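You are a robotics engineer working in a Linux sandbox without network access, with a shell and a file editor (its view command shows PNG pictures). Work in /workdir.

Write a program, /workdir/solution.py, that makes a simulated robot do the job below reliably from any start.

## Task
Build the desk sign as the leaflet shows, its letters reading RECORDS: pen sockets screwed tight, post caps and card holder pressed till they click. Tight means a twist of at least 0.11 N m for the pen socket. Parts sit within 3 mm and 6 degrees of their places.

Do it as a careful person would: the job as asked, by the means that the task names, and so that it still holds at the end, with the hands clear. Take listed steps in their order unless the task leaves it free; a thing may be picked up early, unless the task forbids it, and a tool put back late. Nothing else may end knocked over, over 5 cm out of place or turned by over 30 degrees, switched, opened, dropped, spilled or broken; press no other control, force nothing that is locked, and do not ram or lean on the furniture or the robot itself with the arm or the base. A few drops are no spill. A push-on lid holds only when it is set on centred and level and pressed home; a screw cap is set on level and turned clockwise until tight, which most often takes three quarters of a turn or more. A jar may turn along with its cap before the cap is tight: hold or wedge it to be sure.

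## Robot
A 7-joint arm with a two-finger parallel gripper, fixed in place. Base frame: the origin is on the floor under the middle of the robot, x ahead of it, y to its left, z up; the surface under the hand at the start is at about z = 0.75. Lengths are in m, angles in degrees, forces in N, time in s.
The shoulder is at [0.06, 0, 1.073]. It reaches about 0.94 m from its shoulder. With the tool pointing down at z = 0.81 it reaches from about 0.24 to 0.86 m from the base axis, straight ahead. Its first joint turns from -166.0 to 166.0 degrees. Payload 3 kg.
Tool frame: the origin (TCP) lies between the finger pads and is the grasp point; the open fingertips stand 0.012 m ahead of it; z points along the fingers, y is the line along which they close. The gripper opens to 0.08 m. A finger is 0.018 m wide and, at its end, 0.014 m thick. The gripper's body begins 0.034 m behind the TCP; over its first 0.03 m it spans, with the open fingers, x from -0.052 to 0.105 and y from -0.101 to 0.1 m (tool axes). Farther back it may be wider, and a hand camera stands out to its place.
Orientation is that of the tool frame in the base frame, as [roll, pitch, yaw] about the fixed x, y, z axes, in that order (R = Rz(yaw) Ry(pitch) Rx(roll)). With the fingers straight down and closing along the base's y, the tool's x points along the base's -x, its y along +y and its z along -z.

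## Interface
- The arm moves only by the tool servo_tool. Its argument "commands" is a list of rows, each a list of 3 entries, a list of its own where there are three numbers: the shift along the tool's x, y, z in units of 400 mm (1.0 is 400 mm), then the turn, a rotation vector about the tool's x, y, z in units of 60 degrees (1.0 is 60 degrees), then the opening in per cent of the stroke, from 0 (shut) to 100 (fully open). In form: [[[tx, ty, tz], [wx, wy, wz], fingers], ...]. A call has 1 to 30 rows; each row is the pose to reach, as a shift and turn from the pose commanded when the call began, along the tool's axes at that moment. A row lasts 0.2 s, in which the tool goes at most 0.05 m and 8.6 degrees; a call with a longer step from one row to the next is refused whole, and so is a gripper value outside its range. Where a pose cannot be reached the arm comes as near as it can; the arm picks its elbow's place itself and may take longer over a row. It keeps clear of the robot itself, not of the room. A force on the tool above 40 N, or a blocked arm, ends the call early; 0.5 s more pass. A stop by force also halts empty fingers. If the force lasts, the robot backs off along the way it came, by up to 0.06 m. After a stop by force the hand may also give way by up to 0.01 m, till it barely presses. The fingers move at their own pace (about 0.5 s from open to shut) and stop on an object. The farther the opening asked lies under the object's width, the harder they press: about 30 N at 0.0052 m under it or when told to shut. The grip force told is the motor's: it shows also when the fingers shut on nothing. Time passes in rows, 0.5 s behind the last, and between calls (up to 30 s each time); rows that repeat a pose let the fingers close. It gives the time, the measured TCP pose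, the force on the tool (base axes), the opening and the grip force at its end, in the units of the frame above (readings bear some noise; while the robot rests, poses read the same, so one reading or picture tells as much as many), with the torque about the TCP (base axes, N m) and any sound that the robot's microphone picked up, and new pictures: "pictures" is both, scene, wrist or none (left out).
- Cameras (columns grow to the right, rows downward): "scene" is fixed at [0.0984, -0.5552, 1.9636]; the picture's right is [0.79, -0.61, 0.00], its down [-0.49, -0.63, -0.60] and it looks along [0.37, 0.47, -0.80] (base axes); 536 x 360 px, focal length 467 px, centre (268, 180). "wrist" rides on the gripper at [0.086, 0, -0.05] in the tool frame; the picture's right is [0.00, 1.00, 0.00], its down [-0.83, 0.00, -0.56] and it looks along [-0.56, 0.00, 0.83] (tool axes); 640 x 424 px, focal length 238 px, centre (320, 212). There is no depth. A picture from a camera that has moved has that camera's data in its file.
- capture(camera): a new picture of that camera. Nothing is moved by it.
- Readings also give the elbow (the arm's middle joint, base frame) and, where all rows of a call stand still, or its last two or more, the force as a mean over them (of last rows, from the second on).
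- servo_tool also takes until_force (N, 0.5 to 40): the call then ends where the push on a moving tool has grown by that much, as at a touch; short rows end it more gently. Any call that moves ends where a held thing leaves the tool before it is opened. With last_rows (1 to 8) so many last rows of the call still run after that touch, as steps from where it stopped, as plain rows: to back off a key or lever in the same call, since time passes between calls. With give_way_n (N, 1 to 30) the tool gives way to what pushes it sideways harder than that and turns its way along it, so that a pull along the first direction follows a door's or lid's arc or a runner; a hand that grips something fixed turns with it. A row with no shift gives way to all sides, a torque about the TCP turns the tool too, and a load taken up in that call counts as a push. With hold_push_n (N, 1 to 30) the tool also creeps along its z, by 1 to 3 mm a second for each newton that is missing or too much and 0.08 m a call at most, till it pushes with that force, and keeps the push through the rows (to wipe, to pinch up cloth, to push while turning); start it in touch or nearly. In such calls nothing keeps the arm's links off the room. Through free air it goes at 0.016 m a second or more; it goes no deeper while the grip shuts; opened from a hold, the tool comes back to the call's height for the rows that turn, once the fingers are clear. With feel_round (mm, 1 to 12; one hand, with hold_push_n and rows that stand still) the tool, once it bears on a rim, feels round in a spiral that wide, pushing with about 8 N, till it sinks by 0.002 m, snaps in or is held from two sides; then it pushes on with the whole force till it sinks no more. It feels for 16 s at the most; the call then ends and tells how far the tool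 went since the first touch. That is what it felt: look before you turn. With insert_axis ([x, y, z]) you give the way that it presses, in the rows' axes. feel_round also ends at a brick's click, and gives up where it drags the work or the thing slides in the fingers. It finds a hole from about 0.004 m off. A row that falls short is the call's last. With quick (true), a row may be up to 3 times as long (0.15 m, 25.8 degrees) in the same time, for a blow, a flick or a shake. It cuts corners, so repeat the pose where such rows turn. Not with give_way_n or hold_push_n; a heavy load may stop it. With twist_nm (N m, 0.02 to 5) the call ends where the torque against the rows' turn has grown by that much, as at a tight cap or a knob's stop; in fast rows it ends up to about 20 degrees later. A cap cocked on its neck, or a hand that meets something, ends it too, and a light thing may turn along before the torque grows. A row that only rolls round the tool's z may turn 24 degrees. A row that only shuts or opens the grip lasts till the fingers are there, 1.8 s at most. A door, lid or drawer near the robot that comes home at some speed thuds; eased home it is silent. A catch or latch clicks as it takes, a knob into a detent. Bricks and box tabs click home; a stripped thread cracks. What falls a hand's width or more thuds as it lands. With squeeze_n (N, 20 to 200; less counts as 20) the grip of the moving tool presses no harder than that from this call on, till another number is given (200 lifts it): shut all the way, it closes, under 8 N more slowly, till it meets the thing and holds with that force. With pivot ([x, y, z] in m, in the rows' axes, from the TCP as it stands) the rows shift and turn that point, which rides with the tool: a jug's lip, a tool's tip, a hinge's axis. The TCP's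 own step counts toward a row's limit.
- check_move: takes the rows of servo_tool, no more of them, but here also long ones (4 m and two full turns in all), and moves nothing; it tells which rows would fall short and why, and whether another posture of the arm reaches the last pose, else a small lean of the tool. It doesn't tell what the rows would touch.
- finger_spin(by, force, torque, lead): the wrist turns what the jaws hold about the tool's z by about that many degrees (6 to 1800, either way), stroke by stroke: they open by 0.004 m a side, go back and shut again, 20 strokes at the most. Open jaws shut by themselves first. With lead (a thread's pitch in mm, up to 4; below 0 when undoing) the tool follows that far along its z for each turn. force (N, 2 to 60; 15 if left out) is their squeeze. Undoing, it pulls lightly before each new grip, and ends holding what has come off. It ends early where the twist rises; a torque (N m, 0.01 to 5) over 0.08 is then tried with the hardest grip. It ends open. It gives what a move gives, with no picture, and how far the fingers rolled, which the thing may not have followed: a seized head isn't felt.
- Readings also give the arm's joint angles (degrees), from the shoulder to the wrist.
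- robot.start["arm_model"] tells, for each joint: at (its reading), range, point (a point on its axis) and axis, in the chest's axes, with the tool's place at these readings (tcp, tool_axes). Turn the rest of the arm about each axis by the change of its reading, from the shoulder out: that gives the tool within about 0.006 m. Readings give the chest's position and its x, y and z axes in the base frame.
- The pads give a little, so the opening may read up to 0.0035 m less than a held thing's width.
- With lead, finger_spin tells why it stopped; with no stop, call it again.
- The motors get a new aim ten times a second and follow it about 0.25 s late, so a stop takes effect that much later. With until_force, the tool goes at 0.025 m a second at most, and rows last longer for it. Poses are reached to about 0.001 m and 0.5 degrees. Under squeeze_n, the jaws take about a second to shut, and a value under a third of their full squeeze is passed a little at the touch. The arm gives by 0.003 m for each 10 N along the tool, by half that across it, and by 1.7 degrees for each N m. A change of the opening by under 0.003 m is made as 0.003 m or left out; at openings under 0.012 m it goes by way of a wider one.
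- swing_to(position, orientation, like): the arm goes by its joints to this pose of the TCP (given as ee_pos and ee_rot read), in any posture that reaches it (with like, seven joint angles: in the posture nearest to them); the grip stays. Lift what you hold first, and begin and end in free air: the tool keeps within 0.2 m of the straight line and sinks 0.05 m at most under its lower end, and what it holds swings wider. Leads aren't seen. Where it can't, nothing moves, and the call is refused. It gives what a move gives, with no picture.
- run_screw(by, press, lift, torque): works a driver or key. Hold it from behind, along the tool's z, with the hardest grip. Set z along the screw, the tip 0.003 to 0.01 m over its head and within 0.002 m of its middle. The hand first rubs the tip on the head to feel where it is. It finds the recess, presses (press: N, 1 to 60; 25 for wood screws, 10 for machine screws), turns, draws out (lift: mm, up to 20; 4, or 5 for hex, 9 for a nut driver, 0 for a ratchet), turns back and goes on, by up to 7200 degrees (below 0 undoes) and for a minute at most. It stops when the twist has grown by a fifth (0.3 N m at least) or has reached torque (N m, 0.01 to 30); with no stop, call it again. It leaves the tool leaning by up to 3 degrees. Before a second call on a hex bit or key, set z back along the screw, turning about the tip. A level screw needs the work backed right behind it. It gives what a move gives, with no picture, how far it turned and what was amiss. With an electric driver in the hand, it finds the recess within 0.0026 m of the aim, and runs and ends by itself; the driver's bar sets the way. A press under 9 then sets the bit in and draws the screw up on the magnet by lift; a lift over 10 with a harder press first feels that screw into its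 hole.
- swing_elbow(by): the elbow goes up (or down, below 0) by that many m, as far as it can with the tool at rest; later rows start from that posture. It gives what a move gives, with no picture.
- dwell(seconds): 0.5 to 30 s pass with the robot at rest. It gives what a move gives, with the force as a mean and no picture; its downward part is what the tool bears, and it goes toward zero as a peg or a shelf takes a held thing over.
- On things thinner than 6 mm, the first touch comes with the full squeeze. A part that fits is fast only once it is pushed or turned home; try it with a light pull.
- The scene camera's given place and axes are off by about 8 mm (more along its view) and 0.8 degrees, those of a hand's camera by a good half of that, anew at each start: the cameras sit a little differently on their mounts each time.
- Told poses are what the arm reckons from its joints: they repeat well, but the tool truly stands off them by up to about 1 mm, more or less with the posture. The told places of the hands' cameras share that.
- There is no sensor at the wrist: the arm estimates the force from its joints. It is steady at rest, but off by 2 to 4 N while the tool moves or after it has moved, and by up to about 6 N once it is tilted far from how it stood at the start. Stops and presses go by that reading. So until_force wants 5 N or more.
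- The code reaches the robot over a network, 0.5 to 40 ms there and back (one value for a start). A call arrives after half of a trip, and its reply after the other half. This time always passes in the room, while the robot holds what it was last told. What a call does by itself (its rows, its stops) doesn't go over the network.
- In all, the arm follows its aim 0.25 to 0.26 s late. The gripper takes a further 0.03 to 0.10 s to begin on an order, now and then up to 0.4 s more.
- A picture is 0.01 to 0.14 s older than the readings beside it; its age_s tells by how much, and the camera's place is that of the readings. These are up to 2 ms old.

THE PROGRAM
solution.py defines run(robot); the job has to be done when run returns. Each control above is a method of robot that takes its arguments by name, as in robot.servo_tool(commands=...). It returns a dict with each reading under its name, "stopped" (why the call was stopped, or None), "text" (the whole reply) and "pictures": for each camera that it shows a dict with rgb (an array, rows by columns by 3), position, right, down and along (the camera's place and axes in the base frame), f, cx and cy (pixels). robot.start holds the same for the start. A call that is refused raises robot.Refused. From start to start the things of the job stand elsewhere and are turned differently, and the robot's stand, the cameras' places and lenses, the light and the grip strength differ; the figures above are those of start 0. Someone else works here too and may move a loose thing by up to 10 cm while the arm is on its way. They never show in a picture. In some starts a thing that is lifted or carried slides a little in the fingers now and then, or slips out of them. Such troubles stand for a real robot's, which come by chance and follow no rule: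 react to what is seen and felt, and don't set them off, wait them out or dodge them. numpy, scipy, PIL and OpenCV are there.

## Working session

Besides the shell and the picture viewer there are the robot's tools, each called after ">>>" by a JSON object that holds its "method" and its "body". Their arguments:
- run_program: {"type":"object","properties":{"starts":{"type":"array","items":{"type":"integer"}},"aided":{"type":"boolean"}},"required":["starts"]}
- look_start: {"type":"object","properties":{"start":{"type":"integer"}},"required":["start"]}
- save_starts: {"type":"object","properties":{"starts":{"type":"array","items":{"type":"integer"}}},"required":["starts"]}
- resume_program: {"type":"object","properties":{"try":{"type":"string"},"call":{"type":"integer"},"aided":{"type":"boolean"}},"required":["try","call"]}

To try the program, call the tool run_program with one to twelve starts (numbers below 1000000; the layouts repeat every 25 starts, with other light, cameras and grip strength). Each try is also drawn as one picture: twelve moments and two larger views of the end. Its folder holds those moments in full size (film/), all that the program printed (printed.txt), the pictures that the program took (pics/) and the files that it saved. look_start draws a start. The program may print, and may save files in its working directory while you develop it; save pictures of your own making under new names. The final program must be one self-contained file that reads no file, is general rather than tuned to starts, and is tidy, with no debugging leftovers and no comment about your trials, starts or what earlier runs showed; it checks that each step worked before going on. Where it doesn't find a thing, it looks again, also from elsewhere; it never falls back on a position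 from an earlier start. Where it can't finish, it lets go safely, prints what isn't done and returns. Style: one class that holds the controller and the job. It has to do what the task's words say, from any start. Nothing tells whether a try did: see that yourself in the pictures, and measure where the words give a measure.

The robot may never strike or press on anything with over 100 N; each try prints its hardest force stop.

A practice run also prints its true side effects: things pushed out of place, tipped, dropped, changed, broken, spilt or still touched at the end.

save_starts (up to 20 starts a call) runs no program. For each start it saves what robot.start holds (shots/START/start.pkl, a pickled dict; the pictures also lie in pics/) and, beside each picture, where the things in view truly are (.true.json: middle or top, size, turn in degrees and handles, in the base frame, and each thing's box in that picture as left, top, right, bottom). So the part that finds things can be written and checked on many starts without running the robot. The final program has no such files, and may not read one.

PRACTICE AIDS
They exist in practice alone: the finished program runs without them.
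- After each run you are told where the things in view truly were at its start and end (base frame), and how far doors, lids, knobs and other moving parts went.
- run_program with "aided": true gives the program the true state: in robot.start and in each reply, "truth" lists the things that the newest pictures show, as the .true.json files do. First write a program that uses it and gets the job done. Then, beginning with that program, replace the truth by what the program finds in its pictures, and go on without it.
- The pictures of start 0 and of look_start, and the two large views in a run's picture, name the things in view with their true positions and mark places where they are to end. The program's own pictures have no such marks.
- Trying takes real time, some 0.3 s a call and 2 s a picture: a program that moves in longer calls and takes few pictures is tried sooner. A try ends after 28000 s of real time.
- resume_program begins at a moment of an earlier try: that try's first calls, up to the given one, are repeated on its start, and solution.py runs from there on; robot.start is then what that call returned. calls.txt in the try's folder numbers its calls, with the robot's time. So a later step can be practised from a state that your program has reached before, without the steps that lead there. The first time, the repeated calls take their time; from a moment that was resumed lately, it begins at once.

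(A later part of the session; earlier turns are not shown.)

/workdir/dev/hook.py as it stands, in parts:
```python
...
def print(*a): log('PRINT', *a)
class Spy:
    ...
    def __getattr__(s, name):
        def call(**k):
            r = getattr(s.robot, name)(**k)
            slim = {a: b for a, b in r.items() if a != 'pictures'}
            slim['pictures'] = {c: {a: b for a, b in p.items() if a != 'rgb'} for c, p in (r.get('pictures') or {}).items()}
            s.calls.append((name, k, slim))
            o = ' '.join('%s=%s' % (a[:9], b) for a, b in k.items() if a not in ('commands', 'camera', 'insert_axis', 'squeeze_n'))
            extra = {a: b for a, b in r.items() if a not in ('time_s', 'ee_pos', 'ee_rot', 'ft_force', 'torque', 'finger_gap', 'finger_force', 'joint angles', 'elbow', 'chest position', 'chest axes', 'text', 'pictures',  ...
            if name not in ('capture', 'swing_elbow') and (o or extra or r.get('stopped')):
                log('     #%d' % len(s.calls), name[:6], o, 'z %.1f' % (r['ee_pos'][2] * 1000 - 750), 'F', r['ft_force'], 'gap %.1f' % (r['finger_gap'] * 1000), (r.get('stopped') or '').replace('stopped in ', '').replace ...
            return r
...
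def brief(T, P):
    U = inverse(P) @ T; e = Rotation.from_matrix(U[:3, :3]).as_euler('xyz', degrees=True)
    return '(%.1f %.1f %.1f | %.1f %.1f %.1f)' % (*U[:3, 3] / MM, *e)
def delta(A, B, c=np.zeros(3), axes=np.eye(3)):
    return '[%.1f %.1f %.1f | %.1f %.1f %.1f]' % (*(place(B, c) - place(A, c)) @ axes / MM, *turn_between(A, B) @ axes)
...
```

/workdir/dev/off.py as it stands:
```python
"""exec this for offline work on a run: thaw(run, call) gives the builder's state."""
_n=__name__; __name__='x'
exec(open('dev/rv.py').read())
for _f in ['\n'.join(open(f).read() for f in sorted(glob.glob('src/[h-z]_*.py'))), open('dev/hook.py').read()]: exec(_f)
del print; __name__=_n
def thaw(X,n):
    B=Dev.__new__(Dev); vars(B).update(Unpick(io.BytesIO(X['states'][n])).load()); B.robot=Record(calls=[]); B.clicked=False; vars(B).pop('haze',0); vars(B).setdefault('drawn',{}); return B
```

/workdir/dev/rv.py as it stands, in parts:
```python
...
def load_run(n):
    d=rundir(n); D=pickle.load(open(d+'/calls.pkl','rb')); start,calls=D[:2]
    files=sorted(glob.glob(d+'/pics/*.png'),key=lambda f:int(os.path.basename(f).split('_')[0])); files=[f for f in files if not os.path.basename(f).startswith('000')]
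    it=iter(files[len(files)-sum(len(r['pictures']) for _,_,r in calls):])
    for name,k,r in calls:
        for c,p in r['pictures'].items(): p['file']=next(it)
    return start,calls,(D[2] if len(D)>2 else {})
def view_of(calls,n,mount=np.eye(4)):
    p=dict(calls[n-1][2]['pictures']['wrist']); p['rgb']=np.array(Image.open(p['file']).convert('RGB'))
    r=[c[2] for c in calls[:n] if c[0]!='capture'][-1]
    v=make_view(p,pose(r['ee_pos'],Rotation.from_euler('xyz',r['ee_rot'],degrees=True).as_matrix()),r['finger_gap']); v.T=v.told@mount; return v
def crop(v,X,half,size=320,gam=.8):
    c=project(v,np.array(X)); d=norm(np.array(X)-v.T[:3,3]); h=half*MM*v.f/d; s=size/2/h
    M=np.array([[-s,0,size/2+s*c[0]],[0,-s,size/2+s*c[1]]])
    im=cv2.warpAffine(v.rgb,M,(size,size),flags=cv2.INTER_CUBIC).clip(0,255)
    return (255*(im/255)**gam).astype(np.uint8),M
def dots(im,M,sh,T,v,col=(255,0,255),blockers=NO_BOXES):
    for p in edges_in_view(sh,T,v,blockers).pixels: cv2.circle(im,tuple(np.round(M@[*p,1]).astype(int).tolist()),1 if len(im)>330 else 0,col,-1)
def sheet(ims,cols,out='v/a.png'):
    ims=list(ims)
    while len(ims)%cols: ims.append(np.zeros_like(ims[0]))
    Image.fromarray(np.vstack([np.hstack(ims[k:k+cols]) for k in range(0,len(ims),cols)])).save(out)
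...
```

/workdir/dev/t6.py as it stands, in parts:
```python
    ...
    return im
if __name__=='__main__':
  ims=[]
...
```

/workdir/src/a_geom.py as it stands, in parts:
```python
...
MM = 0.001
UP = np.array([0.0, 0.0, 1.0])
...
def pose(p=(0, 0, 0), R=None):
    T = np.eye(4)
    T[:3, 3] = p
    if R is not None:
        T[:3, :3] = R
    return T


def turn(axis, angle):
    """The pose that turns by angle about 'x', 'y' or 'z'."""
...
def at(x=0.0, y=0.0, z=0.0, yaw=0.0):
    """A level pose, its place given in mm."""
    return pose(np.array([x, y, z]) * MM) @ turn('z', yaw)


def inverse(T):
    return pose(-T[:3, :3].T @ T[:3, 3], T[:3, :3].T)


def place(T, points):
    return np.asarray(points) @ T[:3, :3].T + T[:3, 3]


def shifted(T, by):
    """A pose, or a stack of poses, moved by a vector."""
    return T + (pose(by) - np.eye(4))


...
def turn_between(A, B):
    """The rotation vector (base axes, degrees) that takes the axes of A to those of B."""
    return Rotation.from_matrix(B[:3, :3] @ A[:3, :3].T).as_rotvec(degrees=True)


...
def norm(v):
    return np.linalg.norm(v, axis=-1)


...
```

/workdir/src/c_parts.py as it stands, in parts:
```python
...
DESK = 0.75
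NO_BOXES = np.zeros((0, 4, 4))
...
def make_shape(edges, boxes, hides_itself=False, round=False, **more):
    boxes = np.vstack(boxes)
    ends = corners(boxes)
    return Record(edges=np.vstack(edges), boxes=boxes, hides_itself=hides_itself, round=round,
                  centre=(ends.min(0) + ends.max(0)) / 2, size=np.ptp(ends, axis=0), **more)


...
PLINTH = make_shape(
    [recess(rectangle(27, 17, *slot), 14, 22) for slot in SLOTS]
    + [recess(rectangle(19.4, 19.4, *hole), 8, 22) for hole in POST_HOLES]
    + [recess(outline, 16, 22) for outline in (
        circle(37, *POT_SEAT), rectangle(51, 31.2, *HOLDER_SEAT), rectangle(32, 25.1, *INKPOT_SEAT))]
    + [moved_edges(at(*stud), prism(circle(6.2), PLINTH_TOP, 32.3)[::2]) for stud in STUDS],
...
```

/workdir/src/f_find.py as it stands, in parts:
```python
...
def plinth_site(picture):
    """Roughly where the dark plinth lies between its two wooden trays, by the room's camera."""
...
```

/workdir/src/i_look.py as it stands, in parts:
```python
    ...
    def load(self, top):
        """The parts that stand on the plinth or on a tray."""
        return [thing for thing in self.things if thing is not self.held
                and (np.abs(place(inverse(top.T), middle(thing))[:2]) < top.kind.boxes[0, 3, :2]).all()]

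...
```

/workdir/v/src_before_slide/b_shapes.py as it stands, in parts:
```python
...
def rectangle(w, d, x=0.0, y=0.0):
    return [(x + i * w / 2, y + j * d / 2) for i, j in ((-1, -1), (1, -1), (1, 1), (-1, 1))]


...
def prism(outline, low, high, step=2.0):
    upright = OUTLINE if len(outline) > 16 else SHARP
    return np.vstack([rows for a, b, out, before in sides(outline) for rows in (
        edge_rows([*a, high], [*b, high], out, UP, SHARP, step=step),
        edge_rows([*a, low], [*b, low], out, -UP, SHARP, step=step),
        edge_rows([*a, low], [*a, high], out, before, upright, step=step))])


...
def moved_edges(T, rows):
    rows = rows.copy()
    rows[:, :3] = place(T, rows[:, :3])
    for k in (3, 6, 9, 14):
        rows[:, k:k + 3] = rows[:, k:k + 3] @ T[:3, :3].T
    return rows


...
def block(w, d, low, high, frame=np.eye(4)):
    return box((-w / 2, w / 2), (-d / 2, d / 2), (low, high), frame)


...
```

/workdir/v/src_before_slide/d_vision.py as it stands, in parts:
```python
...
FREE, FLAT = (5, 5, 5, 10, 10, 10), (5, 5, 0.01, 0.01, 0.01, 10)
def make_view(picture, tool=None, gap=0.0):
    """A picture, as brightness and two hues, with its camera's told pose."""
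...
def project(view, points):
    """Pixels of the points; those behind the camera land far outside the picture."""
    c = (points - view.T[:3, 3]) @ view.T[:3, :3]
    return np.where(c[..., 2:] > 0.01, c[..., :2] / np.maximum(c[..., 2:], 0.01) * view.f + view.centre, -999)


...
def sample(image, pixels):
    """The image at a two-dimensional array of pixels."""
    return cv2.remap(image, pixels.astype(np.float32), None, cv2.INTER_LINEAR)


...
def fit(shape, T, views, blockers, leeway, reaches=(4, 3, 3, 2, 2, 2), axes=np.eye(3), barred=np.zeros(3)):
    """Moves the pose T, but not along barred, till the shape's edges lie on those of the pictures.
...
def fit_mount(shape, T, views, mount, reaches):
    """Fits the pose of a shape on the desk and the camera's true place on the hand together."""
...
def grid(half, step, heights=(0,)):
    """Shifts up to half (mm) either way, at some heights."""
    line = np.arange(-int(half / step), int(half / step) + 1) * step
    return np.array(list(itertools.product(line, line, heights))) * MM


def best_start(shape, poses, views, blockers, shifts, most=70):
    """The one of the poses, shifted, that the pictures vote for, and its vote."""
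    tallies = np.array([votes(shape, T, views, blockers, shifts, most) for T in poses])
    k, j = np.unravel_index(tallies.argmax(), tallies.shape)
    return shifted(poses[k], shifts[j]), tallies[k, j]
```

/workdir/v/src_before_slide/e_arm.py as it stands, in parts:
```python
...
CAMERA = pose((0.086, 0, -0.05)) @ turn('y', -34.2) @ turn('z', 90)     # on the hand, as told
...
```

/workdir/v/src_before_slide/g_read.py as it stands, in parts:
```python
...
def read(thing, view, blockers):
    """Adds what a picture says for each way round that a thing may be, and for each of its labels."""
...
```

View /workdir/v/a.png

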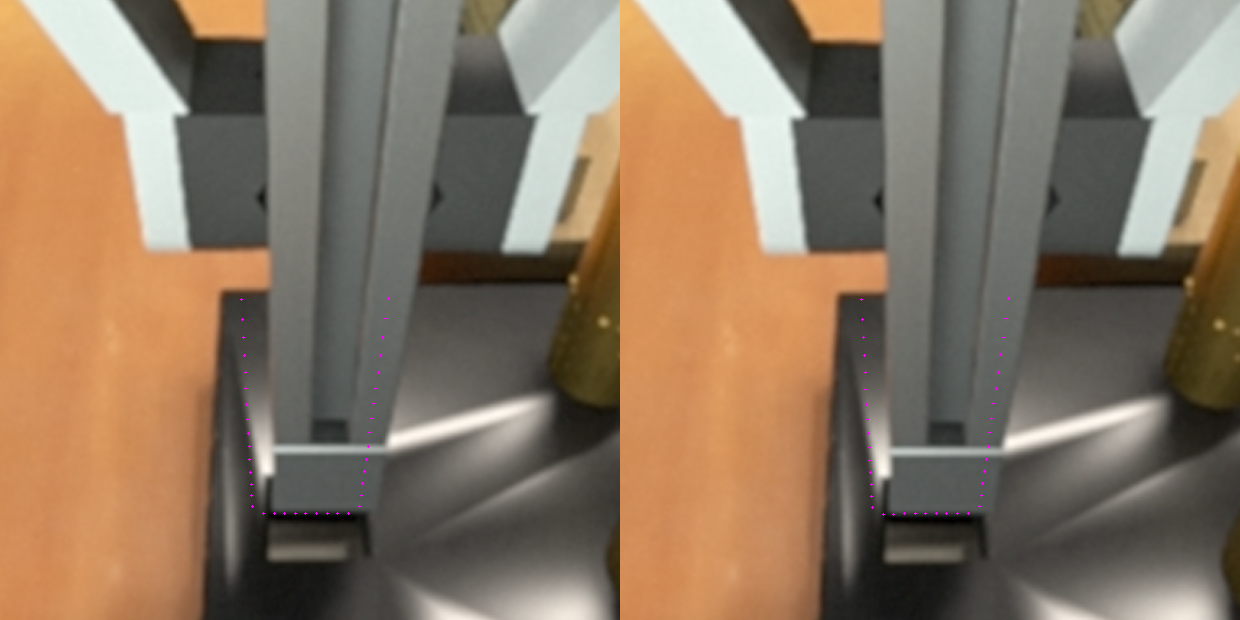

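```bash
cd /workdir; cat > dev/u2.py <<'EOF'
exec(open('dev/off.py').read())
for run in sys.argv[1:]:
    start,calls,X=load_run(run); bad=[]; rel0=None
    for n,(name,k,r) in enumerate(calls,1):
        if name=='capture' and 'wrist' in r['pictures']:
            p=r['pictures']['wrist']; told=pose(p['position'],Rotation.from_matrix(np.array([p['right'],p['down'],p['along']]).T).as_matrix())
            q=[c for c in calls[:n] if c[0]!='capture'][-1]; rr=q[2]; tool=pose(rr['ee_pos'],Rotation.from_euler('xyz',rr['ee_rot'],degrees=True).as_matrix())
            rel=inverse(tool)@told
            if rel0 is None: rel0=rel; print(list(r), brief(rel,np.eye(4)), brief(CAMERA,np.eye(4)))
            d=norm((told@inverse(rel0)-tool)[:3,3])/MM
            if d>0.5: bad.append('#%d %s %.1f'%(n,q[0][:7],d))
    print(run,len(bad),bad)
    if run=='022_start0':
        for n in range(224,230): print(n,calls[n-1][0],len(calls[n-1][1].get('commands',[])),{a:b for a,b in calls[n-1][2].items() if a in('time_s','ee_pos','ee_rot')})
EOF
python dev/u2.py 022_start0 022_start2 022_start4 022_start12
```

```text
['stopped', 'text', 'taken', 'pictures'] (87.4 -0.8 -50.4 | -34.2 -0.0 90.1) (86.0 0.0 -50.0 | -34.2 0.0 90.0)
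022_start0 165 ['#8 servo_t 1.9', '#10 servo_t 0.6', '#13 servo_t 2.0', '#16 servo_t 3.1', '#18 servo_t 2.2', '#20 servo_t 1.7', '#22 servo_t 1.2', '#25 servo_t 1.2', '#30 servo_t 3.0', '#32 servo_t 3.2', '#37 servo_t 2.5', '#40 swing_e 2.0', '#42 servo_t 2.7', '#46 servo_t 3.1', '#48 servo_t 2.9', '#51 servo_t 2.2', '#53 servo_t 1.0', '#56 servo_t 1.5', '#65 servo_t 1.3', '#68 servo_t 0.8', '#71 servo_t 0.7', '#78 servo_t 0.9', '#83 servo_t 0.9', '#88 servo_t 2.4', '#91 servo_t 2.6', '#96 servo_t 3.2', '#98 servo_t 2.9', '#103 servo_t 2.7', '#106 servo_t 1.7', '#109 servo_t 2.1', '#116 servo_t 1.9', '#130 servo_t 2.1', '#134 servo_t 3.1', '#137 servo_t 2.5', '#140 servo_t 2.4', '#146 servo_t 2.6', '#151 servo_t 2.8', '#155 servo_t 2.8', '#158 servo_t 2.8', '#163 servo_t 3.0', '#165 servo_t 3.3', '#170 servo_t 3.3', '#173 servo_t 2.0', '#176 servo_t 1.9', '#182 servo_t 2.1', '#196 servo_t 2.4', '#199 servo_t 2.2', '#205 servo_t 2.3', '#207 servo_t 2.1', '#214 servo_t 2.2', '#216 servo_t 3.3', '#219 servo_t 2.3', '#222 servo_t 2.3', '#228 servo_t 2.1', '#232 servo_t 2.2', '#240 servo_t 2.1', '#248 servo_t 2.1', '#258 servo_t 1.7', '#263 servo_t 1.5', '#266 servo_t 1.4', '#270 servo_t 2.7', '#273 servo_t 2.7', '#279 servo_t 2.3', '#281 servo_t 2.2', '#288 servo_t 2.3', '#291 servo_t 2.3', '#294 servo_t 2.3', '#299 servo_t 2.4', '#306 servo_t 2.3', '#309 servo_t 2.6', '#312 servo_t 3.0', '#315 servo_t 3.2', '#320 servo_t 2.2', '#330 servo_t 3.1', '#333 servo_t 2.5', '#336 servo_t 2.2', '#340 servo_t 2.1', '#345 servo_t 2.1', '#354 servo_t 2.8', '#357 servo_t 2.9', '#360 servo_t 3.0', '#366 servo_t 3.3', '#371 servo_t 3.0', '#385 servo_t 2.2', '#387 servo_t 2.3', '#394 servo_t 2.0', '#402 servo_t 2.0', '#412 servo_t 0.8', '#417 servo_t 0.8', '#419 servo_t 1.0', '#422 servo_t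 1.1', '#427 servo_t 2.2', '#435 servo_t 2.1', '#443 servo_t 2.2', '#453 servo_t 0.8', '#458 servo_t 0.7', '#460 servo_t 0.7', '#463 servo_t 0.6', '#470 servo_t 0.9', '#473 servo_t 1.1', '#475 servo_t 1.3', '#478 servo_t 0.8', '#481 servo_t 0.8', '#487 servo_t 2.0', '#495 servo_t 2.2', '#503 servo_t 2.2', '#531 servo_t 0.7', '#539 servo_t 0.6', '#544 servo_t 0.8', '#547 servo_t 2.5', '#550 servo_t 2.5', '#553 servo_t 2.7', '#555 servo_t 2.2', '#558 servo_t 2.9', '#561 servo_t 3.1', '#564 servo_t 3.1', '#566 servo_t 3.1', '#568 servo_t 1.3', '#571 servo_t 1.3', '#574 servo_t 0.6', '#595 servo_t 0.6', '#600 servo_t 1.5', '#603 servo_t 2.9', '#608 servo_t 2.5', '#612 servo_t 1.7', '#615 servo_t 2.0', '#617 servo_t 1.6', '#620 servo_t 2.5', '#623 servo_t 2.4', '#628 servo_t 2.0', '#633 servo_t 1.8', '#637 servo_t 2.4', '#640 servo_t 2.4', '#645 servo_t 2.9', '#650 servo_t 3.1', '#653 servo_t 2.2', '#656 servo_t 2.5', '#665 servo_t 3.1', '#667 servo_t 3.2', '#669 servo_t 3.2', '#672 servo_t 3.4', '#675 servo_t 3.1', '#683 servo_t 2.9', '#688 servo_t 2.9', '#692 servo_t 1.2', '#695 servo_t 1.2', '#701 servo_t 1.0', '#706 servo_t 0.8', '#708 servo_t 0.9', '#711 servo_t 0.9', '#717 servo_t 1.2', '#722 servo_t 1.4', '#724 servo_t 1.1', '#727 servo_t 1.1', '#734 servo_t 1.2', '#739 servo_t 0.9', '#741 servo_t 0.7', '#744 servo_t 0.9', '#749 servo_t 0.8', '#754 servo_t 1.2', '#756 servo_t 0.8', '#759 servo_t 0.9', '#764 servo_t 0.6', '#769 servo_t 0.8', '#779 servo_t 0.7']
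224 servo_tool 4 {'time_s': 585.2, 'ee_pos': [0.6994, 0.4795, 0.8365], 'ee_rot': [-179.8, -0.2, -91.4]}
225 servo_tool 23 {'time_s': 590.5, 'ee_pos': [0.6896, 0.1034, 0.923], 'ee_rot': [-180.0, -0.5, 136.7]}
226 servo_tool 8 {'time_s': 592.6, 'ee_pos': [0.6843, -0.0344, 0.9233], 'ee_rot': [-180.0, -0.1, 87.7]}
227 servo_tool 4 {'time_s': 594.0, 'ee_pos': [0.6849, -0.0339, 0.8489], 'ee_rot': [-180.0, -0.1, 87.8]}
228 capture 0 {}
229 servo_tool 3 {'time_s': 595.2, 'ee_pos': [0.6814, -0.0496, 0.8343], 'ee_rot': [179.3, -3.8, 87.5]}
['stopped', 'text', 'taken', 'pictures'] (86.3 -1.2 -50.4 | -34.1 0.0 90.1) (86.0 0.0 -50.0 | -34.2 0.0 90.0)
022_start2 101 ['#8 servo_t 1.3', '#13 servo_t 1.4', '#15 servo_t 2.4', '#17 servo_t 1.5', '#20 servo_t 1.6', '#23 servo_t 0.8', '#25 servo_t 0.7', '#29 servo_t 2.4', '#31 servo_t 2.5', '#33 servo_t 1.9', '#36 servo_t 2.0', '#38 servo_t 2.3', '#41 servo_t 2.4', '#43 servo_t 2.0', '#45 servo_t 1.1', '#47 servo_t 0.9', '#50 servo_t 1.6', '#59 servo_t 0.6', '#62 servo_t 2.2', '#65 servo_t 2.1', '#71 servo_t 0.7', '#76 servo_t 0.9', '#80 servo_t 2.5', '#83 servo_t 2.5', '#88 swing_e 2.2', '#93 servo_t 2.2', '#96 servo_t 2.4', '#99 servo_t 2.4', '#107 servo_t 1.9', '#131 servo_t 0.6', '#143 servo_t 2.1', '#148 servo_t 1.8', '#152 servo_t 1.9', '#155 servo_t 2.0', '#163 servo_t 2.1', '#168 servo_t 2.3', '#171 servo_t 2.4', '#174 servo_t 2.5', '#181 servo_t 2.2', '#195 servo_t 1.6', '#198 servo_t 1.8', '#205 servo_t 1.7', '#212 servo_t 2.1', '#215 servo_t 2.3', '#218 servo_t 1.9', '#227 servo_t 1.6', '#230 servo_t 0.8', '#233 servo_t 1.8', '#239 servo_t 0.5', '#242 servo_t 2.0', '#245 servo_t 2.5', '#247 servo_t 2.8', '#252 servo_t 2.6', '#254 servo_t 2.1', '#258 servo_t 2.4', '#261 servo_t 2.3', '#264 servo_t 2.3', '#270 servo_t 0.6', '#275 servo_t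 1.7', '#278 servo_t 0.8', '#281 servo_t 1.8', '#285 servo_t 0.5', '#290 servo_t 2.0', '#293 servo_t 2.5', '#295 servo_t 2.4', '#300 servo_t 2.6', '#302 servo_t 2.3', '#306 servo_t 2.2', '#308 servo_t 2.3', '#311 servo_t 2.2', '#317 servo_t 0.5', '#322 servo_t 1.7', '#325 servo_t 1.0', '#328 servo_t 1.6', '#334 servo_t 0.6', '#337 servo_t 1.6', '#340 servo_t 2.5', '#342 servo_t 2.2', '#347 servo_t 2.6', '#349 servo_t 2.3', '#353 servo_t 2.2', '#355 servo_t 2.2', '#358 servo_t 2.3', '#360 servo_t 0.6', '#366 servo_t 0.6', '#371 servo_t 1.7', '#374 servo_t 1.2', '#377 servo_t 1.7', '#383 servo_t 0.7', '#386 servo_t 1.4', '#389 servo_t 2.1', '#391 servo_t 2.3', '#394 servo_t 0.9', '#397 servo_t 1.6', '#399 servo_t 1.8', '#402 servo_t 2.0', '#405 servo_t 2.2', '#410 servo_t 0.5', '#412 servo_t 0.6', '#423 servo_t 1.0', '#432 servo_t 1.0']
['stopped', 'text', 'taken', 'pictures'] (87.1 -1.3 -50.4 | -34.3 0.0 90.0) (86.0 0.0 -50.0 | -34.2 0.0 90.0)
022_start4 111 ['#8 servo_t 1.7', '#13 servo_t 1.6', '#15 servo_t 3.0', '#17 servo_t 1.8', '#19 servo_t 1.8', '#22 servo_t 1.0', '#24 servo_t 0.9', '#29 servo_t 3.1', '#31 servo_t 3.3', '#36 servo_t 2.2', '#38 servo_t 2.8', '#41 servo_t 2.5', '#44 servo_t 2.7', '#47 servo_t 2.9', '#50 servo_t 2.9', '#52 servo_t 1.9', '#56 servo_t 2.2', '#60 servo_t 0.7', '#69 servo_t 0.5', '#77 servo_t 2.0', '#80 servo_t 2.2', '#86 servo_t 2.8', '#91 servo_t 2.9', '#94 servo_t 1.5', '#97 servo_t 1.8', '#103 servo_t 2.0', '#115 servo_t 2.1', '#119 servo_t 2.3', '#122 servo_t 2.4', '#128 servo_t 2.9', '#133 servo_t 3.0', '#137 servo_t 1.1', '#140 servo_t 1.1', '#145 servo_t 1.8', '#150 servo_t 1.6', '#153 servo_t 1.2', '#156 servo_t 1.5', '#161 servo_t 2.2', '#172 servo_t 2.0', '#175 servo_t 2.2', '#180 servo_t 2.3', '#186 servo_t 2.3', '#189 servo_t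 2.0', '#192 servo_t 1.9', '#199 servo_t 2.3', '#205 servo_t 2.3', '#209 servo_t 1.6', '#212 servo_t 1.8', '#218 servo_t 2.0', '#226 servo_t 2.2', '#252 servo_t 3.2', '#254 servo_t 3.1', '#257 servo_t 2.9', '#264 servo_t 2.9', '#269 servo_t 2.9', '#273 servo_t 1.1', '#276 servo_t 1.1', '#282 servo_t 0.7', '#287 servo_t 1.0', '#289 servo_t 0.9', '#292 servo_t 0.8', '#298 servo_t 0.8', '#304 servo_t 0.9', '#306 servo_t 1.0', '#309 servo_t 1.0', '#315 servo_t 1.0', '#320 servo_t 0.9', '#322 servo_t 1.0', '#325 servo_t 0.9', '#331 servo_t 0.7', '#336 servo_t 0.7', '#338 servo_t 0.6', '#341 servo_t 0.8', '#347 servo_t 0.8', '#352 servo_t 1.0', '#354 servo_t 1.0', '#357 servo_t 1.0', '#363 servo_t 0.9', '#368 servo_t 1.0', '#370 servo_t 1.1', '#373 servo_t 0.8', '#379 servo_t 0.9', '#384 servo_t 0.9', '#386 servo_t 0.9', '#389 servo_t 0.9', '#395 servo_t 0.9', '#400 servo_t 0.8', '#402 servo_t 0.9', '#405 servo_t 0.8', '#411 servo_t 0.9', '#416 servo_t 0.7', '#418 servo_t 0.6', '#421 servo_t 1.0', '#427 servo_t 0.7', '#432 servo_t 0.9', '#434 servo_t 0.8', '#437 servo_t 0.9', '#443 servo_t 1.0', '#448 servo_t 0.9', '#450 servo_t 0.9', '#453 servo_t 0.6', '#459 servo_t 0.7', '#464 servo_t 0.9', '#466 servo_t 0.7', '#469 servo_t 0.9', '#475 servo_t 0.6', '#480 servo_t 1.0', '#482 servo_t 1.0', '#485 servo_t 0.9', '#491 servo_t 0.8', '#496 servo_t 0.9']
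['stopped', 'text', 'taken', 'pictures'] (86.3 1.1 -50.2 | -34.2 0.0 90.0) (86.0 0.0 -50.0 | -34.2 0.0 90.0)
022_start12 149 ['#8 servo_t 1.3', '#13 servo_t 1.7', '#16 servo_t 2.1', '#18 servo_t 2.2', '#20 servo_t 1.2', '#23 servo_t 0.9', '#25 servo_t 1.0', '#30 servo_t 2.5', '#33 servo_t 2.6', '#36 servo_t 2.7', '#39 servo_t 2.6', '#41 servo_t 2.2', '#44 servo_t 2.6', '#46 servo_t 2.2', '#48 servo_t 1.5', '#51 servo_t 0.9', '#55 servo_t 2.1', '#67 servo_t 1.6', '#70 servo_t 1.6', '#77 servo_t 1.8', '#79 servo_t 1.4', '#84 servo_t 1.8', '#87 servo_t 0.7', '#90 servo_t 0.7', '#95 servo_t 1.8', '#106 servo_t 1.4', '#119 servo_t 1.2', '#124 servo_t 1.4', '#128 servo_t 2.7', '#131 servo_t 2.5', '#136 servo_t 2.5', '#141 servo_t 2.3', '#144 servo_t 1.1', '#147 servo_t 0.9', '#153 servo_t 1.7', '#165 servo_t 2.2', '#168 servo_t 2.1', '#173 servo_t 1.9', '#179 servo_t 2.0', '#182 servo_t 2.0', '#185 servo_t 1.7', '#191 servo_t 1.9', '#197 servo_t 1.8', '#201 servo_t 2.0', '#204 servo_t 2.0', '#208 servo_t 2.1', '#210 servo_t 1.9', '#217 servo_t 1.8', '#220 servo_t 2.0', '#243 servo_t 2.4', '#246 servo_t 2.7', '#249 servo_t 2.5', '#255 servo_t 2.7', '#260 servo_t 2.7', '#265 servo_t 0.7', '#268 servo_t 0.6', '#274 servo_t 2.0', '#284 servo_t 0.8', '#287 servo_t 0.6', '#294 servo_t 2.5', '#313 servo_t 1.2', '#316 servo_t 1.2', '#332 servo_t 0.8', '#335 servo_t 0.7', '#341 servo_t 2.1', '#349 servo_t 2.1', '#352 servo_t 1.6', '#355 servo_t 1.8', '#360 servo_t 1.5', '#367 servo_t 1.8', '#389 servo_t 1.8', '#392 servo_t 1.9', '#398 servo_t 2.1', '#404 servo_t 2.0', '#407 servo_t 1.2', '#410 servo_t 1.1', '#416 servo_t 1.8', '#423 servo_t 1.8', '#426 servo_t 1.9', '#429 servo_t 2.1', '#434 servo_t 2.0', '#441 servo_t 1.7', '#444 servo_t 2.0', '#447 servo_t 1.8', '#454 servo_t 2.0', '#461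 servo_t 2.0', '#464 servo_t 1.8', '#467 servo_t 2.0', '#473 servo_t 1.9', '#480 servo_t 1.8', '#483 servo_t 1.9', '#486 servo_t 1.8', '#494 servo_t 2.0', '#500 servo_t 1.7', '#502 servo_t 0.7', '#505 servo_t 0.6', '#510 servo_t 2.1', '#516 servo_t 1.6', '#520 servo_t 2.3', '#523 servo_t 2.6', '#530 servo_t 1.8', '#532 servo_t 2.2', '#536 servo_t 2.4', '#539 servo_t 1.2', '#542 servo_t 0.6', '#545 servo_t 1.3', '#547 servo_t 2.6', '#550 servo_t 2.7', '#553 servo_t 0.6', '#556 servo_t 0.6', '#558 servo_t 2.7', '#561 servo_t 2.6', '#566 servo_t 1.6', '#569 servo_t 0.6', '#582 servo_t 1.6', '#585 servo_t 1.6', '#588 servo_t 0.6', '#594 servo_t 1.4', '#597 servo_t 2.5', '#600 servo_t 2.3', '#607 servo_t 2.3', '#610 servo_t 2.5', '#615 servo_t 1.6', '#618 servo_t 0.8', '#631 servo_t 1.4', '#634 servo_t 1.2', '#640 servo_t 0.6', '#643 servo_t 1.6', '#646 servo_t 2.3', '#649 servo_t 2.2', '#651 servo_t 0.8', '#654 servo_t 0.6', '#656 servo_t 2.4', '#660 servo_t 2.8', '#665 servo_t 1.4', '#668 servo_t 0.7', '#681 servo_t 1.2', '#684 servo_t 1.3', '#687 servo_t 0.7', '#693 servo_t 1.4', '#696 servo_t 2.4', '#699 servo_t 2.3', '#701 servo_t 0.6', '#704 servo_t 0.8', '#707 servo_t 2.3', '#709 servo_t 2.5', '#714 servo_t 1.4', '#717 servo_t 0.7', '#734 servo_t 1.0']
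```

```bash
cd /workdir; cat > dev/u2.py <<'EOF'
exec(open('dev/off.py').read())
np.set_printoptions(precision=2,suppress=True,linewidth=160)
for run in sys.argv[1:]:
    start,calls,X=load_run(run); A=[];b=[];ang=[];ns=[]
    for n,(name,k,r) in enumerate(calls,1):
        if name=='capture' and 'wrist' in r['pictures']:
            p=r['pictures']['wrist']; told=pose(p['position'],Rotation.from_matrix(np.array([p['right'],p['down'],p['along']]).T).as_matrix())
            rr=[c for c in calls[:n] if c[0]!='capture'][-1][2]; tool=pose(rr['ee_pos'],Rotation.from_euler('xyz',rr['ee_rot'],degrees=True).as_matrix())
            A.append(np.c_[tool[:3,:3],np.eye(3)]); b.append(told[:3,3]-tool[:3,3]); ang.append(turn_between(tool@CAMERA,told)); ns.append(n)
    A=np.array(A);b=np.array(b); x=np.linalg.lstsq(A.reshape(-1,6),b.ravel(),rcond=None)[0]; res=(A@x-b)/MM
    print(run,'cam',x[:3]/MM,'base offset',x[3:]/MM,'rms',res.std(0),'max %.2f'%norm(res).max(),'ang',np.mean(ang,0),np.std(ang,0))
    p=start['pictures']['wrist']; tool=pose(start['ee_pos'],Rotation.from_euler('xyz',start['ee_rot'],degrees=True).as_matrix()); print('    start',(np.array(p['position'])-(tool@CAMERA)[:3,3])/MM, start['chest position'])
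EOF
python dev/u2.py 022_start0 022_start2 022_start4 022_start12 018_start1 013_start14
```

```text
022_start0 cam [ 86.18   0.01 -50.4 ] base offset [-1.27 -0.78 -0.22] rms [0.16 0.15 0.16] max 0.67 ang [-0.04  0.01 -0.1 ] [0.03 0.03 0.03]
    start [-1.5  -0.65  0.  ] [0.0, 0.0001, 1.0733]
022_start2 cam [ 86.19   0.01 -50.43] base offset [-0.26 -1.27 -0.23] rms [0.17 0.17 0.19] max 0.63 ang [ 0.03  0.02 -0.02] [0.03 0.03 0.03]
    start [-0.5 -1.5  0.3] [-0.0, -0.0001, 1.0731]
022_start4 cam [ 86.16   0.01 -50.47] base offset [-0.91 -1.22 -0.3 ] rms [0.15 0.15 0.17] max 0.57 ang [ 0.03 -0.08 -0.02] [0.03 0.03 0.03]
    start [-1.2 -1.   0.4] [0.0, -0.0001, 1.073]
022_start12 cam [ 86.19  -0.01 -50.45] base offset [ 0.09  1.31 -0.21] rms [0.17 0.15 0.16] max 0.56 ang [ 0.06  0.04 -0.02] [0.03 0.03 0.03]
    start [-0.3   1.55  0.1 ] [0.0, -0.0001, 1.073]
018_start1 cam [ 86.21   0.01 -50.48] base offset [-0.95 -0.14 -0.21] rms [0.17 0.17 0.16] max 0.72 ang [ 0.07  0.02 -0.  ] [0.03 0.03 0.03]
    start [-1.3  -0.35  0.7 ] [-0.0001, -0.0001, 1.073]
013_start14 cam [ 86.22   0.01 -50.5 ] base offset [ 1.06  0.11 -0.22] rms [0.16 0.16 0.15] max 0.50 ang [-0.   -0.13 -0.03] [0.03 0.03 0.03]
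    start [ 0.9  -0.05  0.2 ] [-0.0001, -0.0001, 1.0731]
```

```bash
cd /workdir; cat > dev/u3.py <<'EOF'
exec(open('dev/off.py').read())
ims=[]
for run in ['022_start0','022_start4']:
    start,calls,X=load_run(run); ns=[n for n,c in enumerate(calls,1) if c[0]=='capture'][:6]
    v=view_of(calls,ns[2]); v.T=v.tool@CAMERA@X['mount']; print(run,ns,brief(X['mount'],np.eye(4)))
    for s in (-1,1):
        im,M=crop(v,place(v.tool,[.009,s*.047,0]),26,480,.7)
        sh=make_shape([moved_edges(at(0,s*47),prism(rectangle(18,14),-9,12,1.5))],[block(1,1,0,1)]); v.fingers=NO_BOXES
        dots(im,M,sh,v.tool,v); ims.append(im)
sheet(ims,2)
EOF
python dev/u3.py
```

```text
022_start0 [3, 5, 8, 10, 13, 16] (5.8 -4.0 3.7 | 0.3 -0.1 0.3)
022_start4 [3, 5, 8, 10, 13, 15] (-2.4 -1.5 7.8 | -0.1 0.1 -0.1)
```

View /workdir/v/a.png

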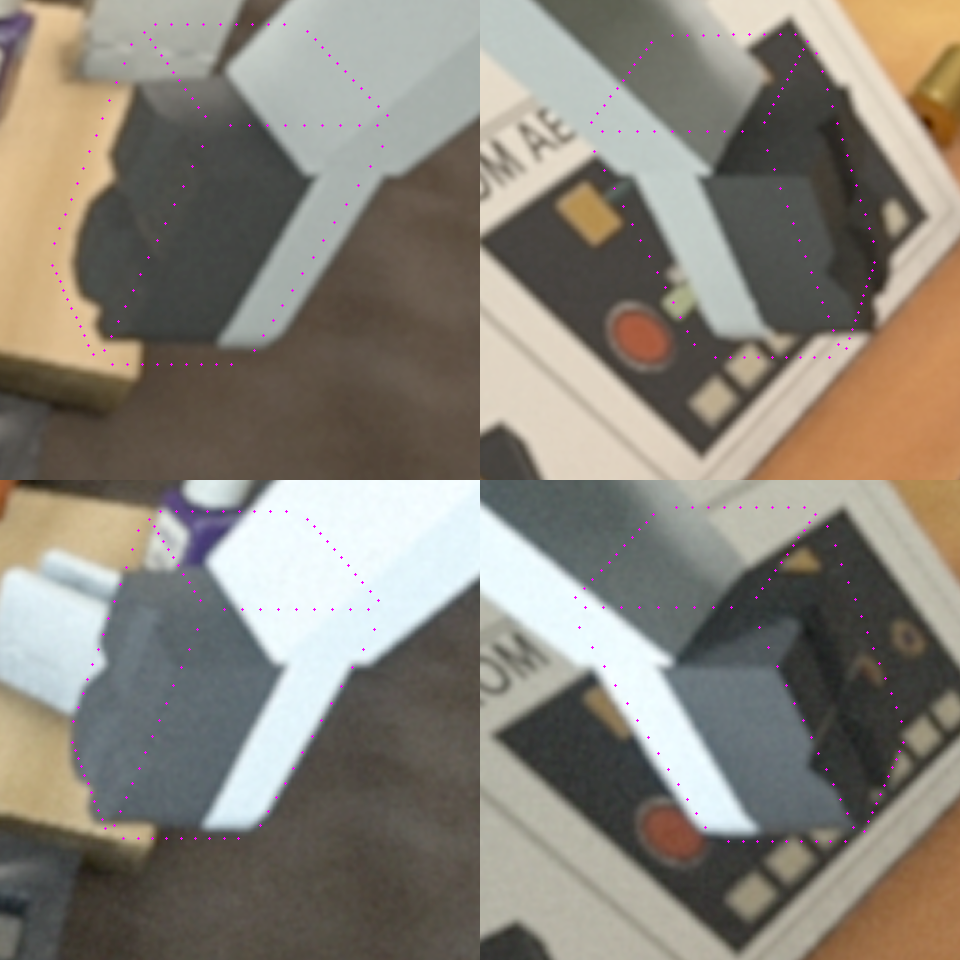

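```bash
cd /workdir; ls -d runs/* | tr '\n' ' '; cat > dev/u4.py <<'EOF'
exec(open('dev/off.py').read())
np.set_printoptions(precision=2,suppress=True,linewidth=160)
def calib_views(run):
    start,calls,X=load_run(run); ns=[n for n,c in enumerate(calls,1) if c[0]=='capture' and 'wrist' in c[2]['pictures']][:6]
    vs=[view_of(calls,n) for n in ns]
    for v,n in zip(vs,ns): v.told=v.T=v.tool@CAMERA; v.gap=[c[2] for c in calls[:n] if c[0]!='capture'][-1]['finger_gap']
    site=plinth_site(start['pictures']['scene']); turns=[site@turn('z',a) for a in range(-10,11)]
    T=best_start(PLINTH,turns,vs[:1],NO_BOXES,grid(70,2),200)[0]; T,m=fit(PLINTH,T,vs[:1],NO_BOXES,FREE[:3]+FLAT[3:]); T=shifted(T,(DESK-T[2,3])*UP)
    return vs,T,m
if __name__=='__main__':
  out={}
  for d in sorted(glob.glob('runs/0[0-2][0-9]_start*')):
    run=d[5:]
    if int(run[:3]) not in (4,5,6,7,8,13,15,18,22): continue
    try:
        vs,T,m=calib_views(run); T2,mount=fit_mount(PLINTH,T,vs,np.eye(4),(12,10,8,6,4,3,2,2,2))
        sc=fit(PLINTH,T2,vs,NO_BOXES,FLAT,(2,))[1]
        print(run,'%.2f %.2f'%(m,sc),brief(mount,np.eye(4)),[round(v.gap*1000) for v in vs],flush=True)
        if sc>.5: out[run]=([(v.rgb,v.tool,v.gap,v.f,v.centre) for v in vs],T,T2,mount)
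    except Exception as e: print(run,repr(e)[:80])
  pickle.dump(out,open('v/calib.pkl','wb'))
EOF
OMP_NUM_THREADS=1 python dev/u4.py
```

```text
runs/003_start0 runs/004_start0 runs/005_start0 runs/006_start0 runs/006_start1 runs/006_start10 runs/006_start11 runs/006_start2 runs/006_start3 runs/006_start4 runs/006_start5 runs/006_start6 runs/006_start7 runs/006_start8 runs/006_start9 runs/007_start13 runs/007_start14 runs/007_start15 runs/007_start16 runs/007_start17 runs/007_start18 runs/007_start19 runs/007_start20 runs/007_start21 runs/007_start22 runs/007_start23 runs/007_start24 runs/008_start3 runs/009_start3 runs/010_start3 runs/011_start3 runs/012_start3 runs/013_start14 runs/014_start14 runs/015_start1 runs/015_start7 runs/016_start1 runs/017_start1 runs/018_start1 runs/018_start12 runs/018_start4 runs/019_start12 runs/020_start12 runs/021_start12 runs/022_start0 runs/022_start12 runs/022_start2 runs/022_start4 004_start0 FileNotFoundError(2, 'No such file or directory')
005_start0 FileNotFoundError(2, 'No such file or directory')
006_start0 FileNotFoundError(2, 'No such file or directory')
006_start1 FileNotFoundError(2, 'No such file or directory')
006_start10 FileNotFoundError(2, 'No such file or directory')
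006_start11 FileNotFoundError(2, 'No such file or directory')
006_start2 FileNotFoundError(2, 'No such file or directory')
006_start3 FileNotFoundError(2, 'No such file or directory')
006_start4 FileNotFoundError(2, 'No such file or directory')
006_start5 FileNotFoundError(2, 'No such file or directory')
006_start6 FileNotFoundError(2, 'No such file or directory')
006_start7 FileNotFoundError(2, 'No such file or directory')
006_start8 FileNotFoundError(2, 'No such file or directory')
006_start9 FileNotFoundError(2, 'No such file or directory')
007_start13 FileNotFoundError(2, 'No such file or directory')
007_start14 FileNotFoundError(2, 'No such file or directory')
007_start15 FileNotFoundError(2, 'No such file or directory')
007_start16 FileNotFoundError(2, 'No such file or directory')
007_start17 FileNotFoundError(2, 'No such file or directory')
007_start18 FileNotFoundError(2, 'No such file or directory')
007_start19 FileNotFoundError(2, 'No such file or directory')
007_start20 FileNotFoundError(2, 'No such file or directory')
007_start21 FileNotFoundError(2, 'No such file or directory')
007_start22 FileNotFoundError(2, 'No such file or directory')
007_start23 FileNotFoundError(2, 'No such file or directory')
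007_start24 FileNotFoundError(2, 'No such file or directory')
008_start3 FileNotFoundError(2, 'No such file or directory')
013_start14 0.74 0.68 (-1.1 3.5 8.8 | 0.2 -0.0 -0.2) [80, 80, 80, 80, 80, 80]
015_start1 0.76 0.70 (2.3 -2.2 6.4 | 0.3 -0.0 0.3) [80, 80, 80, 80, 80, 80]
015_start7 0.64 0.63 (0.5 -2.5 -1.2 | 0.1 -0.8 0.0) [80, 80, 80, 80, 80, 80]
018_start1 0.76 0.70 (2.7 -2.1 6.5 | 0.3 -0.2 0.4) [80, 80, 80, 80, 80, 80]
018_start12 0.76 0.70 (-2.4 -1.5 -1.1 | -0.5 0.3 -0.5) [80, 80, 80, 80, 80, 80]
018_start4 0.66 0.62 (-2.2 -1.6 7.5 | -0.1 -0.0 0.1) [80, 80, 80, 80, 80, 80]
022_start0 0.73 0.65 (7.8 -4.9 3.0 | 0.2 -0.2 0.1) [80, 80, 80, 80, 80, 80]
022_start12 0.77 0.70 (-2.3 -1.5 -0.9 | -0.5 0.3 -0.6) [80, 80, 80, 80, 80, 80]
022_start2 0.73 0.67 (-2.3 -2.8 5.5 | -0.7 0.5 -0.3) [80, 80, 80, 80, 80, 80]
022_start4 0.67 0.61 (-2.3 -1.3 7.6 | -0.0 0.0 0.1) [80, 80, 80, 80, 80, 80]
```

```bash
cd /workdir; cat dev/data.py | head -50; ls runs/007_start13 runs/007_start13/pics | head -20; sed -n 1,30p dev/cache_things.py
```

```text
import sys,pickle,json,glob,time,os
for f in sorted(glob.glob('src/[a-g]_*.py')): exec(compile(open(f).read(),f,'exec'))
from PIL import Image
FILES={int(f.split('start')[1].split('/')[0]):f for f in sorted(glob.glob('runs/00[678]_start*/shots.pkl'))}
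STARTS=sorted(FILES)
def truths(S_):
    out={}
    for x in S_:
        for t in x['truth'] or []: out[(t['name'],tuple(t.get('centre',t.get('top'))))]=t
    return [t for t in out.values() if 'size' in t]
def load(s):
    S_=pickle.load(open(FILES[s],'rb')); V=[make_view(x['pic'],x['tool'],0.08) for x in S_]; TR=truths(S_)
    c=f'v/cal_{FILES[s].split("/")[1]}.pkl'
    if not os.path.exists(c):
        P=[t for t in TR if t['name']=='sign plinth'][0]; T0=pose([*P['centre'][:2],.75])@turn('z',P['yaw'])
        g=grid(14,1); m=pose(V[0].told[:3,:3].T@-g[votes(PLINTH,T0,V[:1],NO_BOXES,g,200).argmax()])
        pickle.dump(fit_mount(PLINTH,T0,[v for v,x in zip(V,S_) if x['tag']!='survey'],m,(10,8,6,5,4,3,2,2,2)),open(c,'wb'))
    P,m=pickle.load(open(c,'rb'))
    for v,x in zip(V,S_): v.T=v.told@m; v.raw=x['pic']['rgb']; v.tag=x['tag']
    return V,P,TR
def crop(v,X,half,size=320,gam=.8,image=None):
    c=project(v,np.array(X)); d=norm(np.array(X)-v.T[:3,3]); h=half*MM*v.f/d; s=size/2/h
    M=np.array([[-s,0,size/2+s*c[0]],[0,-s,size/2+s*c[1]]])
    im=cv2.warpAffine(v.raw if image is None else image,M,(size,size),flags=cv2.INTER_CUBIC).clip(0,255)
    return (255*(im/255)**gam).astype(np.uint8),M
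def draw(sh,T,v,size=200,blockers=NO_BOXES,text='',half=None):
    im,M=crop(v,place(T,sh.centre),half or norm(sh.size)/MM*.6,size)
    X,px=edges_in_view(sh,T,v,blockers)[:2]
    for p in px: cv2.circle(im,tuple(np.round(M@[*p,1]).astype(int).tolist()),0 if size<250 else 1,(255,0,255),-1)
    cv2.putText(im,text,(2,12),0,.42,(0,255,255)); return im
def sheet(ims,cols,out='v/a.png'):
    ims=list(ims)
    while len(ims)%cols: ims.append(np.zeros_like(ims[0]))
    Image.fromarray(np.vstack([np.hstack(ims[k:k+cols]) for k in range(0,len(ims),cols)])).save(out)
runs/007_start13:
calls.txt
film
film.png
pics
printed.txt
shots.pkl
solution.py

runs/007_start13/pics:
000_scene.json
000_scene.png
000_wrist.json
000_wrist.png
003_wrist.json
003_wrist.png
007_wrist.json
007_wrist.png
011_wrist.json
011_wrist.png
src=open('dev/t1.py').read().split("if __name__")[0]; exec(src)
for s in map(int,sys.argv[1:]):
    V,P,TR,fx=scene(s); things,allc,W=find_all(V,P,fx,lambda *a:0)
    pickle.dump(dict(P=P,fx=[t.T for t in fx],gains=V[0].gains,things=[(t.kind.name,t.T,t.score) for t in things]),open(f'v/things{s}.pkl','wb'))
```

```bash
cd /workdir; cat > dev/u5.py <<'EOF'
_n5=__name__; __name__='y'; exec(open('dev/u4.py').read()); __name__=_n5
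D=pickle.load(open('v/calib.pkl','rb'))
def views_of(run,shift=None):
    vs=[]
    for rgb,tool,gap,f,c in D[run][0]:
        T=tool@CAMERA; v=make_view(dict(rgb=rgb,position=T[:3,3],right=T[:3,0],down=T[:3,1],along=T[:3,2],f=f,cx=c[0]+.5,cy=c[1]+.5),tool,gap); vs.append(v)
    return vs
if __name__=='__main__':
  for run in D:
    vs=views_of(run); _,T0,T,mount=D[run]
    T2,m2=fit_mount(PLINTH,T,vs,mount,(4,4,4,3,3,3,2,2,2,2,2,2,2,2))
    print(run,brief(mount,np.eye(4)),brief(m2,np.eye(4)),'f %.1f'%vs[0].f,'%.2f'%fit(PLINTH,T2,vs,NO_BOXES,FLAT,(2,))[1])
    print('     per view',' '.join(delta(T2,fit(PLINTH,T2,[v],NO_BOXES,FLAT,(4,3,2,2))[0])[:10].split('|')[0]+']' for v in vs))
EOF
OMP_NUM_THREADS=1 python dev/u5.py; python - <<'EOF'
import pickle
s=pickle.load(open('/workdir/runs/007_start13/shots.pkl','rb')); print([x['tag'] for x in s], s[0].keys())
EOF
```

```text
013_start14 (-1.1 3.5 8.8 | 0.2 -0.0 -0.2) (-1.1 3.5 8.8 | 0.2 -0.0 -0.2) f 237.7 0.69
     per view [0.2 0.2 -] [-0.0 -0.2] [-0.0 0.2 ] [-0.1 -0.1] [0.0 -0.0 ] [-0.0 -0.1]
015_start1 (2.3 -2.2 6.4 | 0.3 -0.0 0.3) (2.3 -2.2 6.4 | 0.3 -0.0 0.3) f 237.7 0.70
     per view [-0.1 0.1 ] [0.3 -0.0 ] [0.1 0.1 -] [-0.2 -0.1] [0.2 -0.3 ] [-0.1 0.1 ]
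015_start7 (0.5 -2.5 -1.2 | 0.1 -0.8 0.0) (0.5 -2.5 -1.2 | 0.1 -0.8 0.0) f 237.7 0.63
     per view [0.1 -0.1 ] [0.1 -0.1 ] [-0.0 -0.0] [-0.1 0.0 ] [-0.1 0.1 ] [0.1 0.0 0]
018_start1 (2.7 -2.1 6.5 | 0.3 -0.2 0.4) (2.7 -2.1 6.5 | 0.3 -0.2 0.4) f 237.7 0.70
     per view [-0.1 0.0 ] [0.2 -0.0 ] [0.0 -0.1 ] [-0.1 0.1 ] [0.0 -0.2 ] [0.1 0.0 0]
018_start12 (-2.4 -1.5 -1.1 | -0.5 0.3 -0.5) (-2.4 -1.5 -1.1 | -0.5 0.3 -0.5) f 237.7 0.70
     per view [0.1 0.1 -] [0.0 -0.0 ] [-0.0 -0.2] [-0.1 0.0 ] [-0.0 0.0 ] [0.1 -0.0 ]
018_start4 (-2.2 -1.6 7.5 | -0.1 -0.0 0.1) (-2.3 -1.6 7.5 | -0.1 0.0 0.1) f 237.7 0.62
     per view [-0.1 0.0 ] [0.3 0.1 -] [-0.0 -0.1] [-0.1 -0.1] [-0.0 0.1 ] [0.1 -0.1 ]
022_start0 (7.8 -4.9 3.0 | 0.2 -0.2 0.1) (8.0 -5.1 2.8 | 0.2 -0.2 -0.0) f 237.7 0.66
     per view [-0.1 0.2 ] [0.4 0.0 -] [-0.1 0.0 ] [-0.1 -0.1] [-0.1 -0.1] [0.1 0.1 0]
022_start12 (-2.3 -1.5 -0.9 | -0.5 0.3 -0.6) (-2.3 -1.5 -0.9 | -0.5 0.3 -0.6) f 237.7 0.70
     per view [0.1 0.0 -] [0.0 0.3 -] [0.0 0.0 -] [-0.0 -0.1] [0.1 -0.1 ] [-0.0 0.0 ]
022_start2 (-2.3 -2.8 5.5 | -0.7 0.5 -0.3) (-2.3 -2.8 5.5 | -0.7 0.5 -0.3) f 237.7 0.67
     per view [0.1 -0.0 ] [0.1 0.1 -] [0.0 -0.1 ] [-0.1 -0.1] [-0.0 -0.1] [0.0 0.1 0]
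022_start4 (-2.3 -1.3 7.6 | -0.0 0.0 0.1) (-2.3 -1.3 7.6 | -0.0 0.0 0.1) f 237.7 0.61
     per view [0.0 0.0 -] [0.3 -0.0 ] [0.0 0.0 -] [-0.2 0.0 ] [0.0 -0.1 ] [0.0 -0.0 ]
['first', 'cal', 'cal', 'cal', 'cal', 'cal', 'survey', 'survey', 'survey', 'survey', 'survey', 'survey', 'survey', 'survey', 'survey', 'survey', 'survey', 'survey', 'survey'] dict_keys(['pic', 'tool', 'q', 'truth', 'tag'])
```

```bash
cd /workdir; cat > dev/u6.py <<'EOF'
_n6=__name__; __name__='y'; exec(open('dev/u5.py').read()); __name__=_n6
if not any(k.startswith('007') for k in D):
    for f in sorted(glob.glob('runs/00[67]_start*/shots.pkl')):
        S=[x for x in pickle.load(open(f,'rb')) if x['tag']!='survey']; run=f.split('/')[1]
        c=f'v/cal_{run}.pkl'
        if not os.path.exists(c): continue
        P,m=pickle.load(open(c,'rb'))
        D[run]=([(x['pic']['rgb'],x['tool'],.08,x['pic']['f'],np.array([x['pic']['cx'],x['pic']['cy']])-.5) for x in S],P,P,m)
    for run in D:
        vs=views_of(run); a,T0,T,mount=D[run]
        T2,m2=fit_mount(PLINTH,T,vs,mount,(6,5,4,4,4,3,3,3,2,2,2,2,2,2,2,2)); D[run]=(a,T0,T2,m2)
    pickle.dump(D,open('v/calib.pkl','wb'))
y,z=np.meshgrid(np.arange(30,70,.08),np.arange(-22,16,.08)); acc=[]
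for run in D:
    im=0
    for v in views_of(run):
        v.T=v.told@D[run][3]
        for s in (-1,1): im=im+sample(v.rgb,project(v,place(v.tool,np.dstack([9+0*y,s*y,z])*MM))).mean(2)
    acc.append(im/np.percentile(im,97))
print(len(acc),np.round(np.std([D[r][3][:3,3]/MM for r in D],0),1),np.round(np.max([norm(D[r][3][:3,3]/MM) for r in D]),1))
m=(np.mean(acc,0)*240).clip(0,255).astype(np.uint8); m=cv2.resize(cv2.cvtColor(m,cv2.COLOR_GRAY2RGB),None,fx=2,fy=2)
for a in range(30,70,2): cv2.putText(m,str(a),(int((a-30)*25)-6,12),0,.4,(255,255,0)); m[::10,int((a-30)*25)]=(255,0,0)
for a in range(-22,16,2): cv2.putText(m,str(a),(0,int((a+22)*25)+4),0,.4,(255,255,0)); m[int((a+22)*25),::10]=(255,0,0)
Image.fromarray(m).save('v/a.png')
EOF
OMP_NUM_THREADS=1 python dev/u6.py
```

```text
32 [3.4 2.7 4.5] 12.5
```

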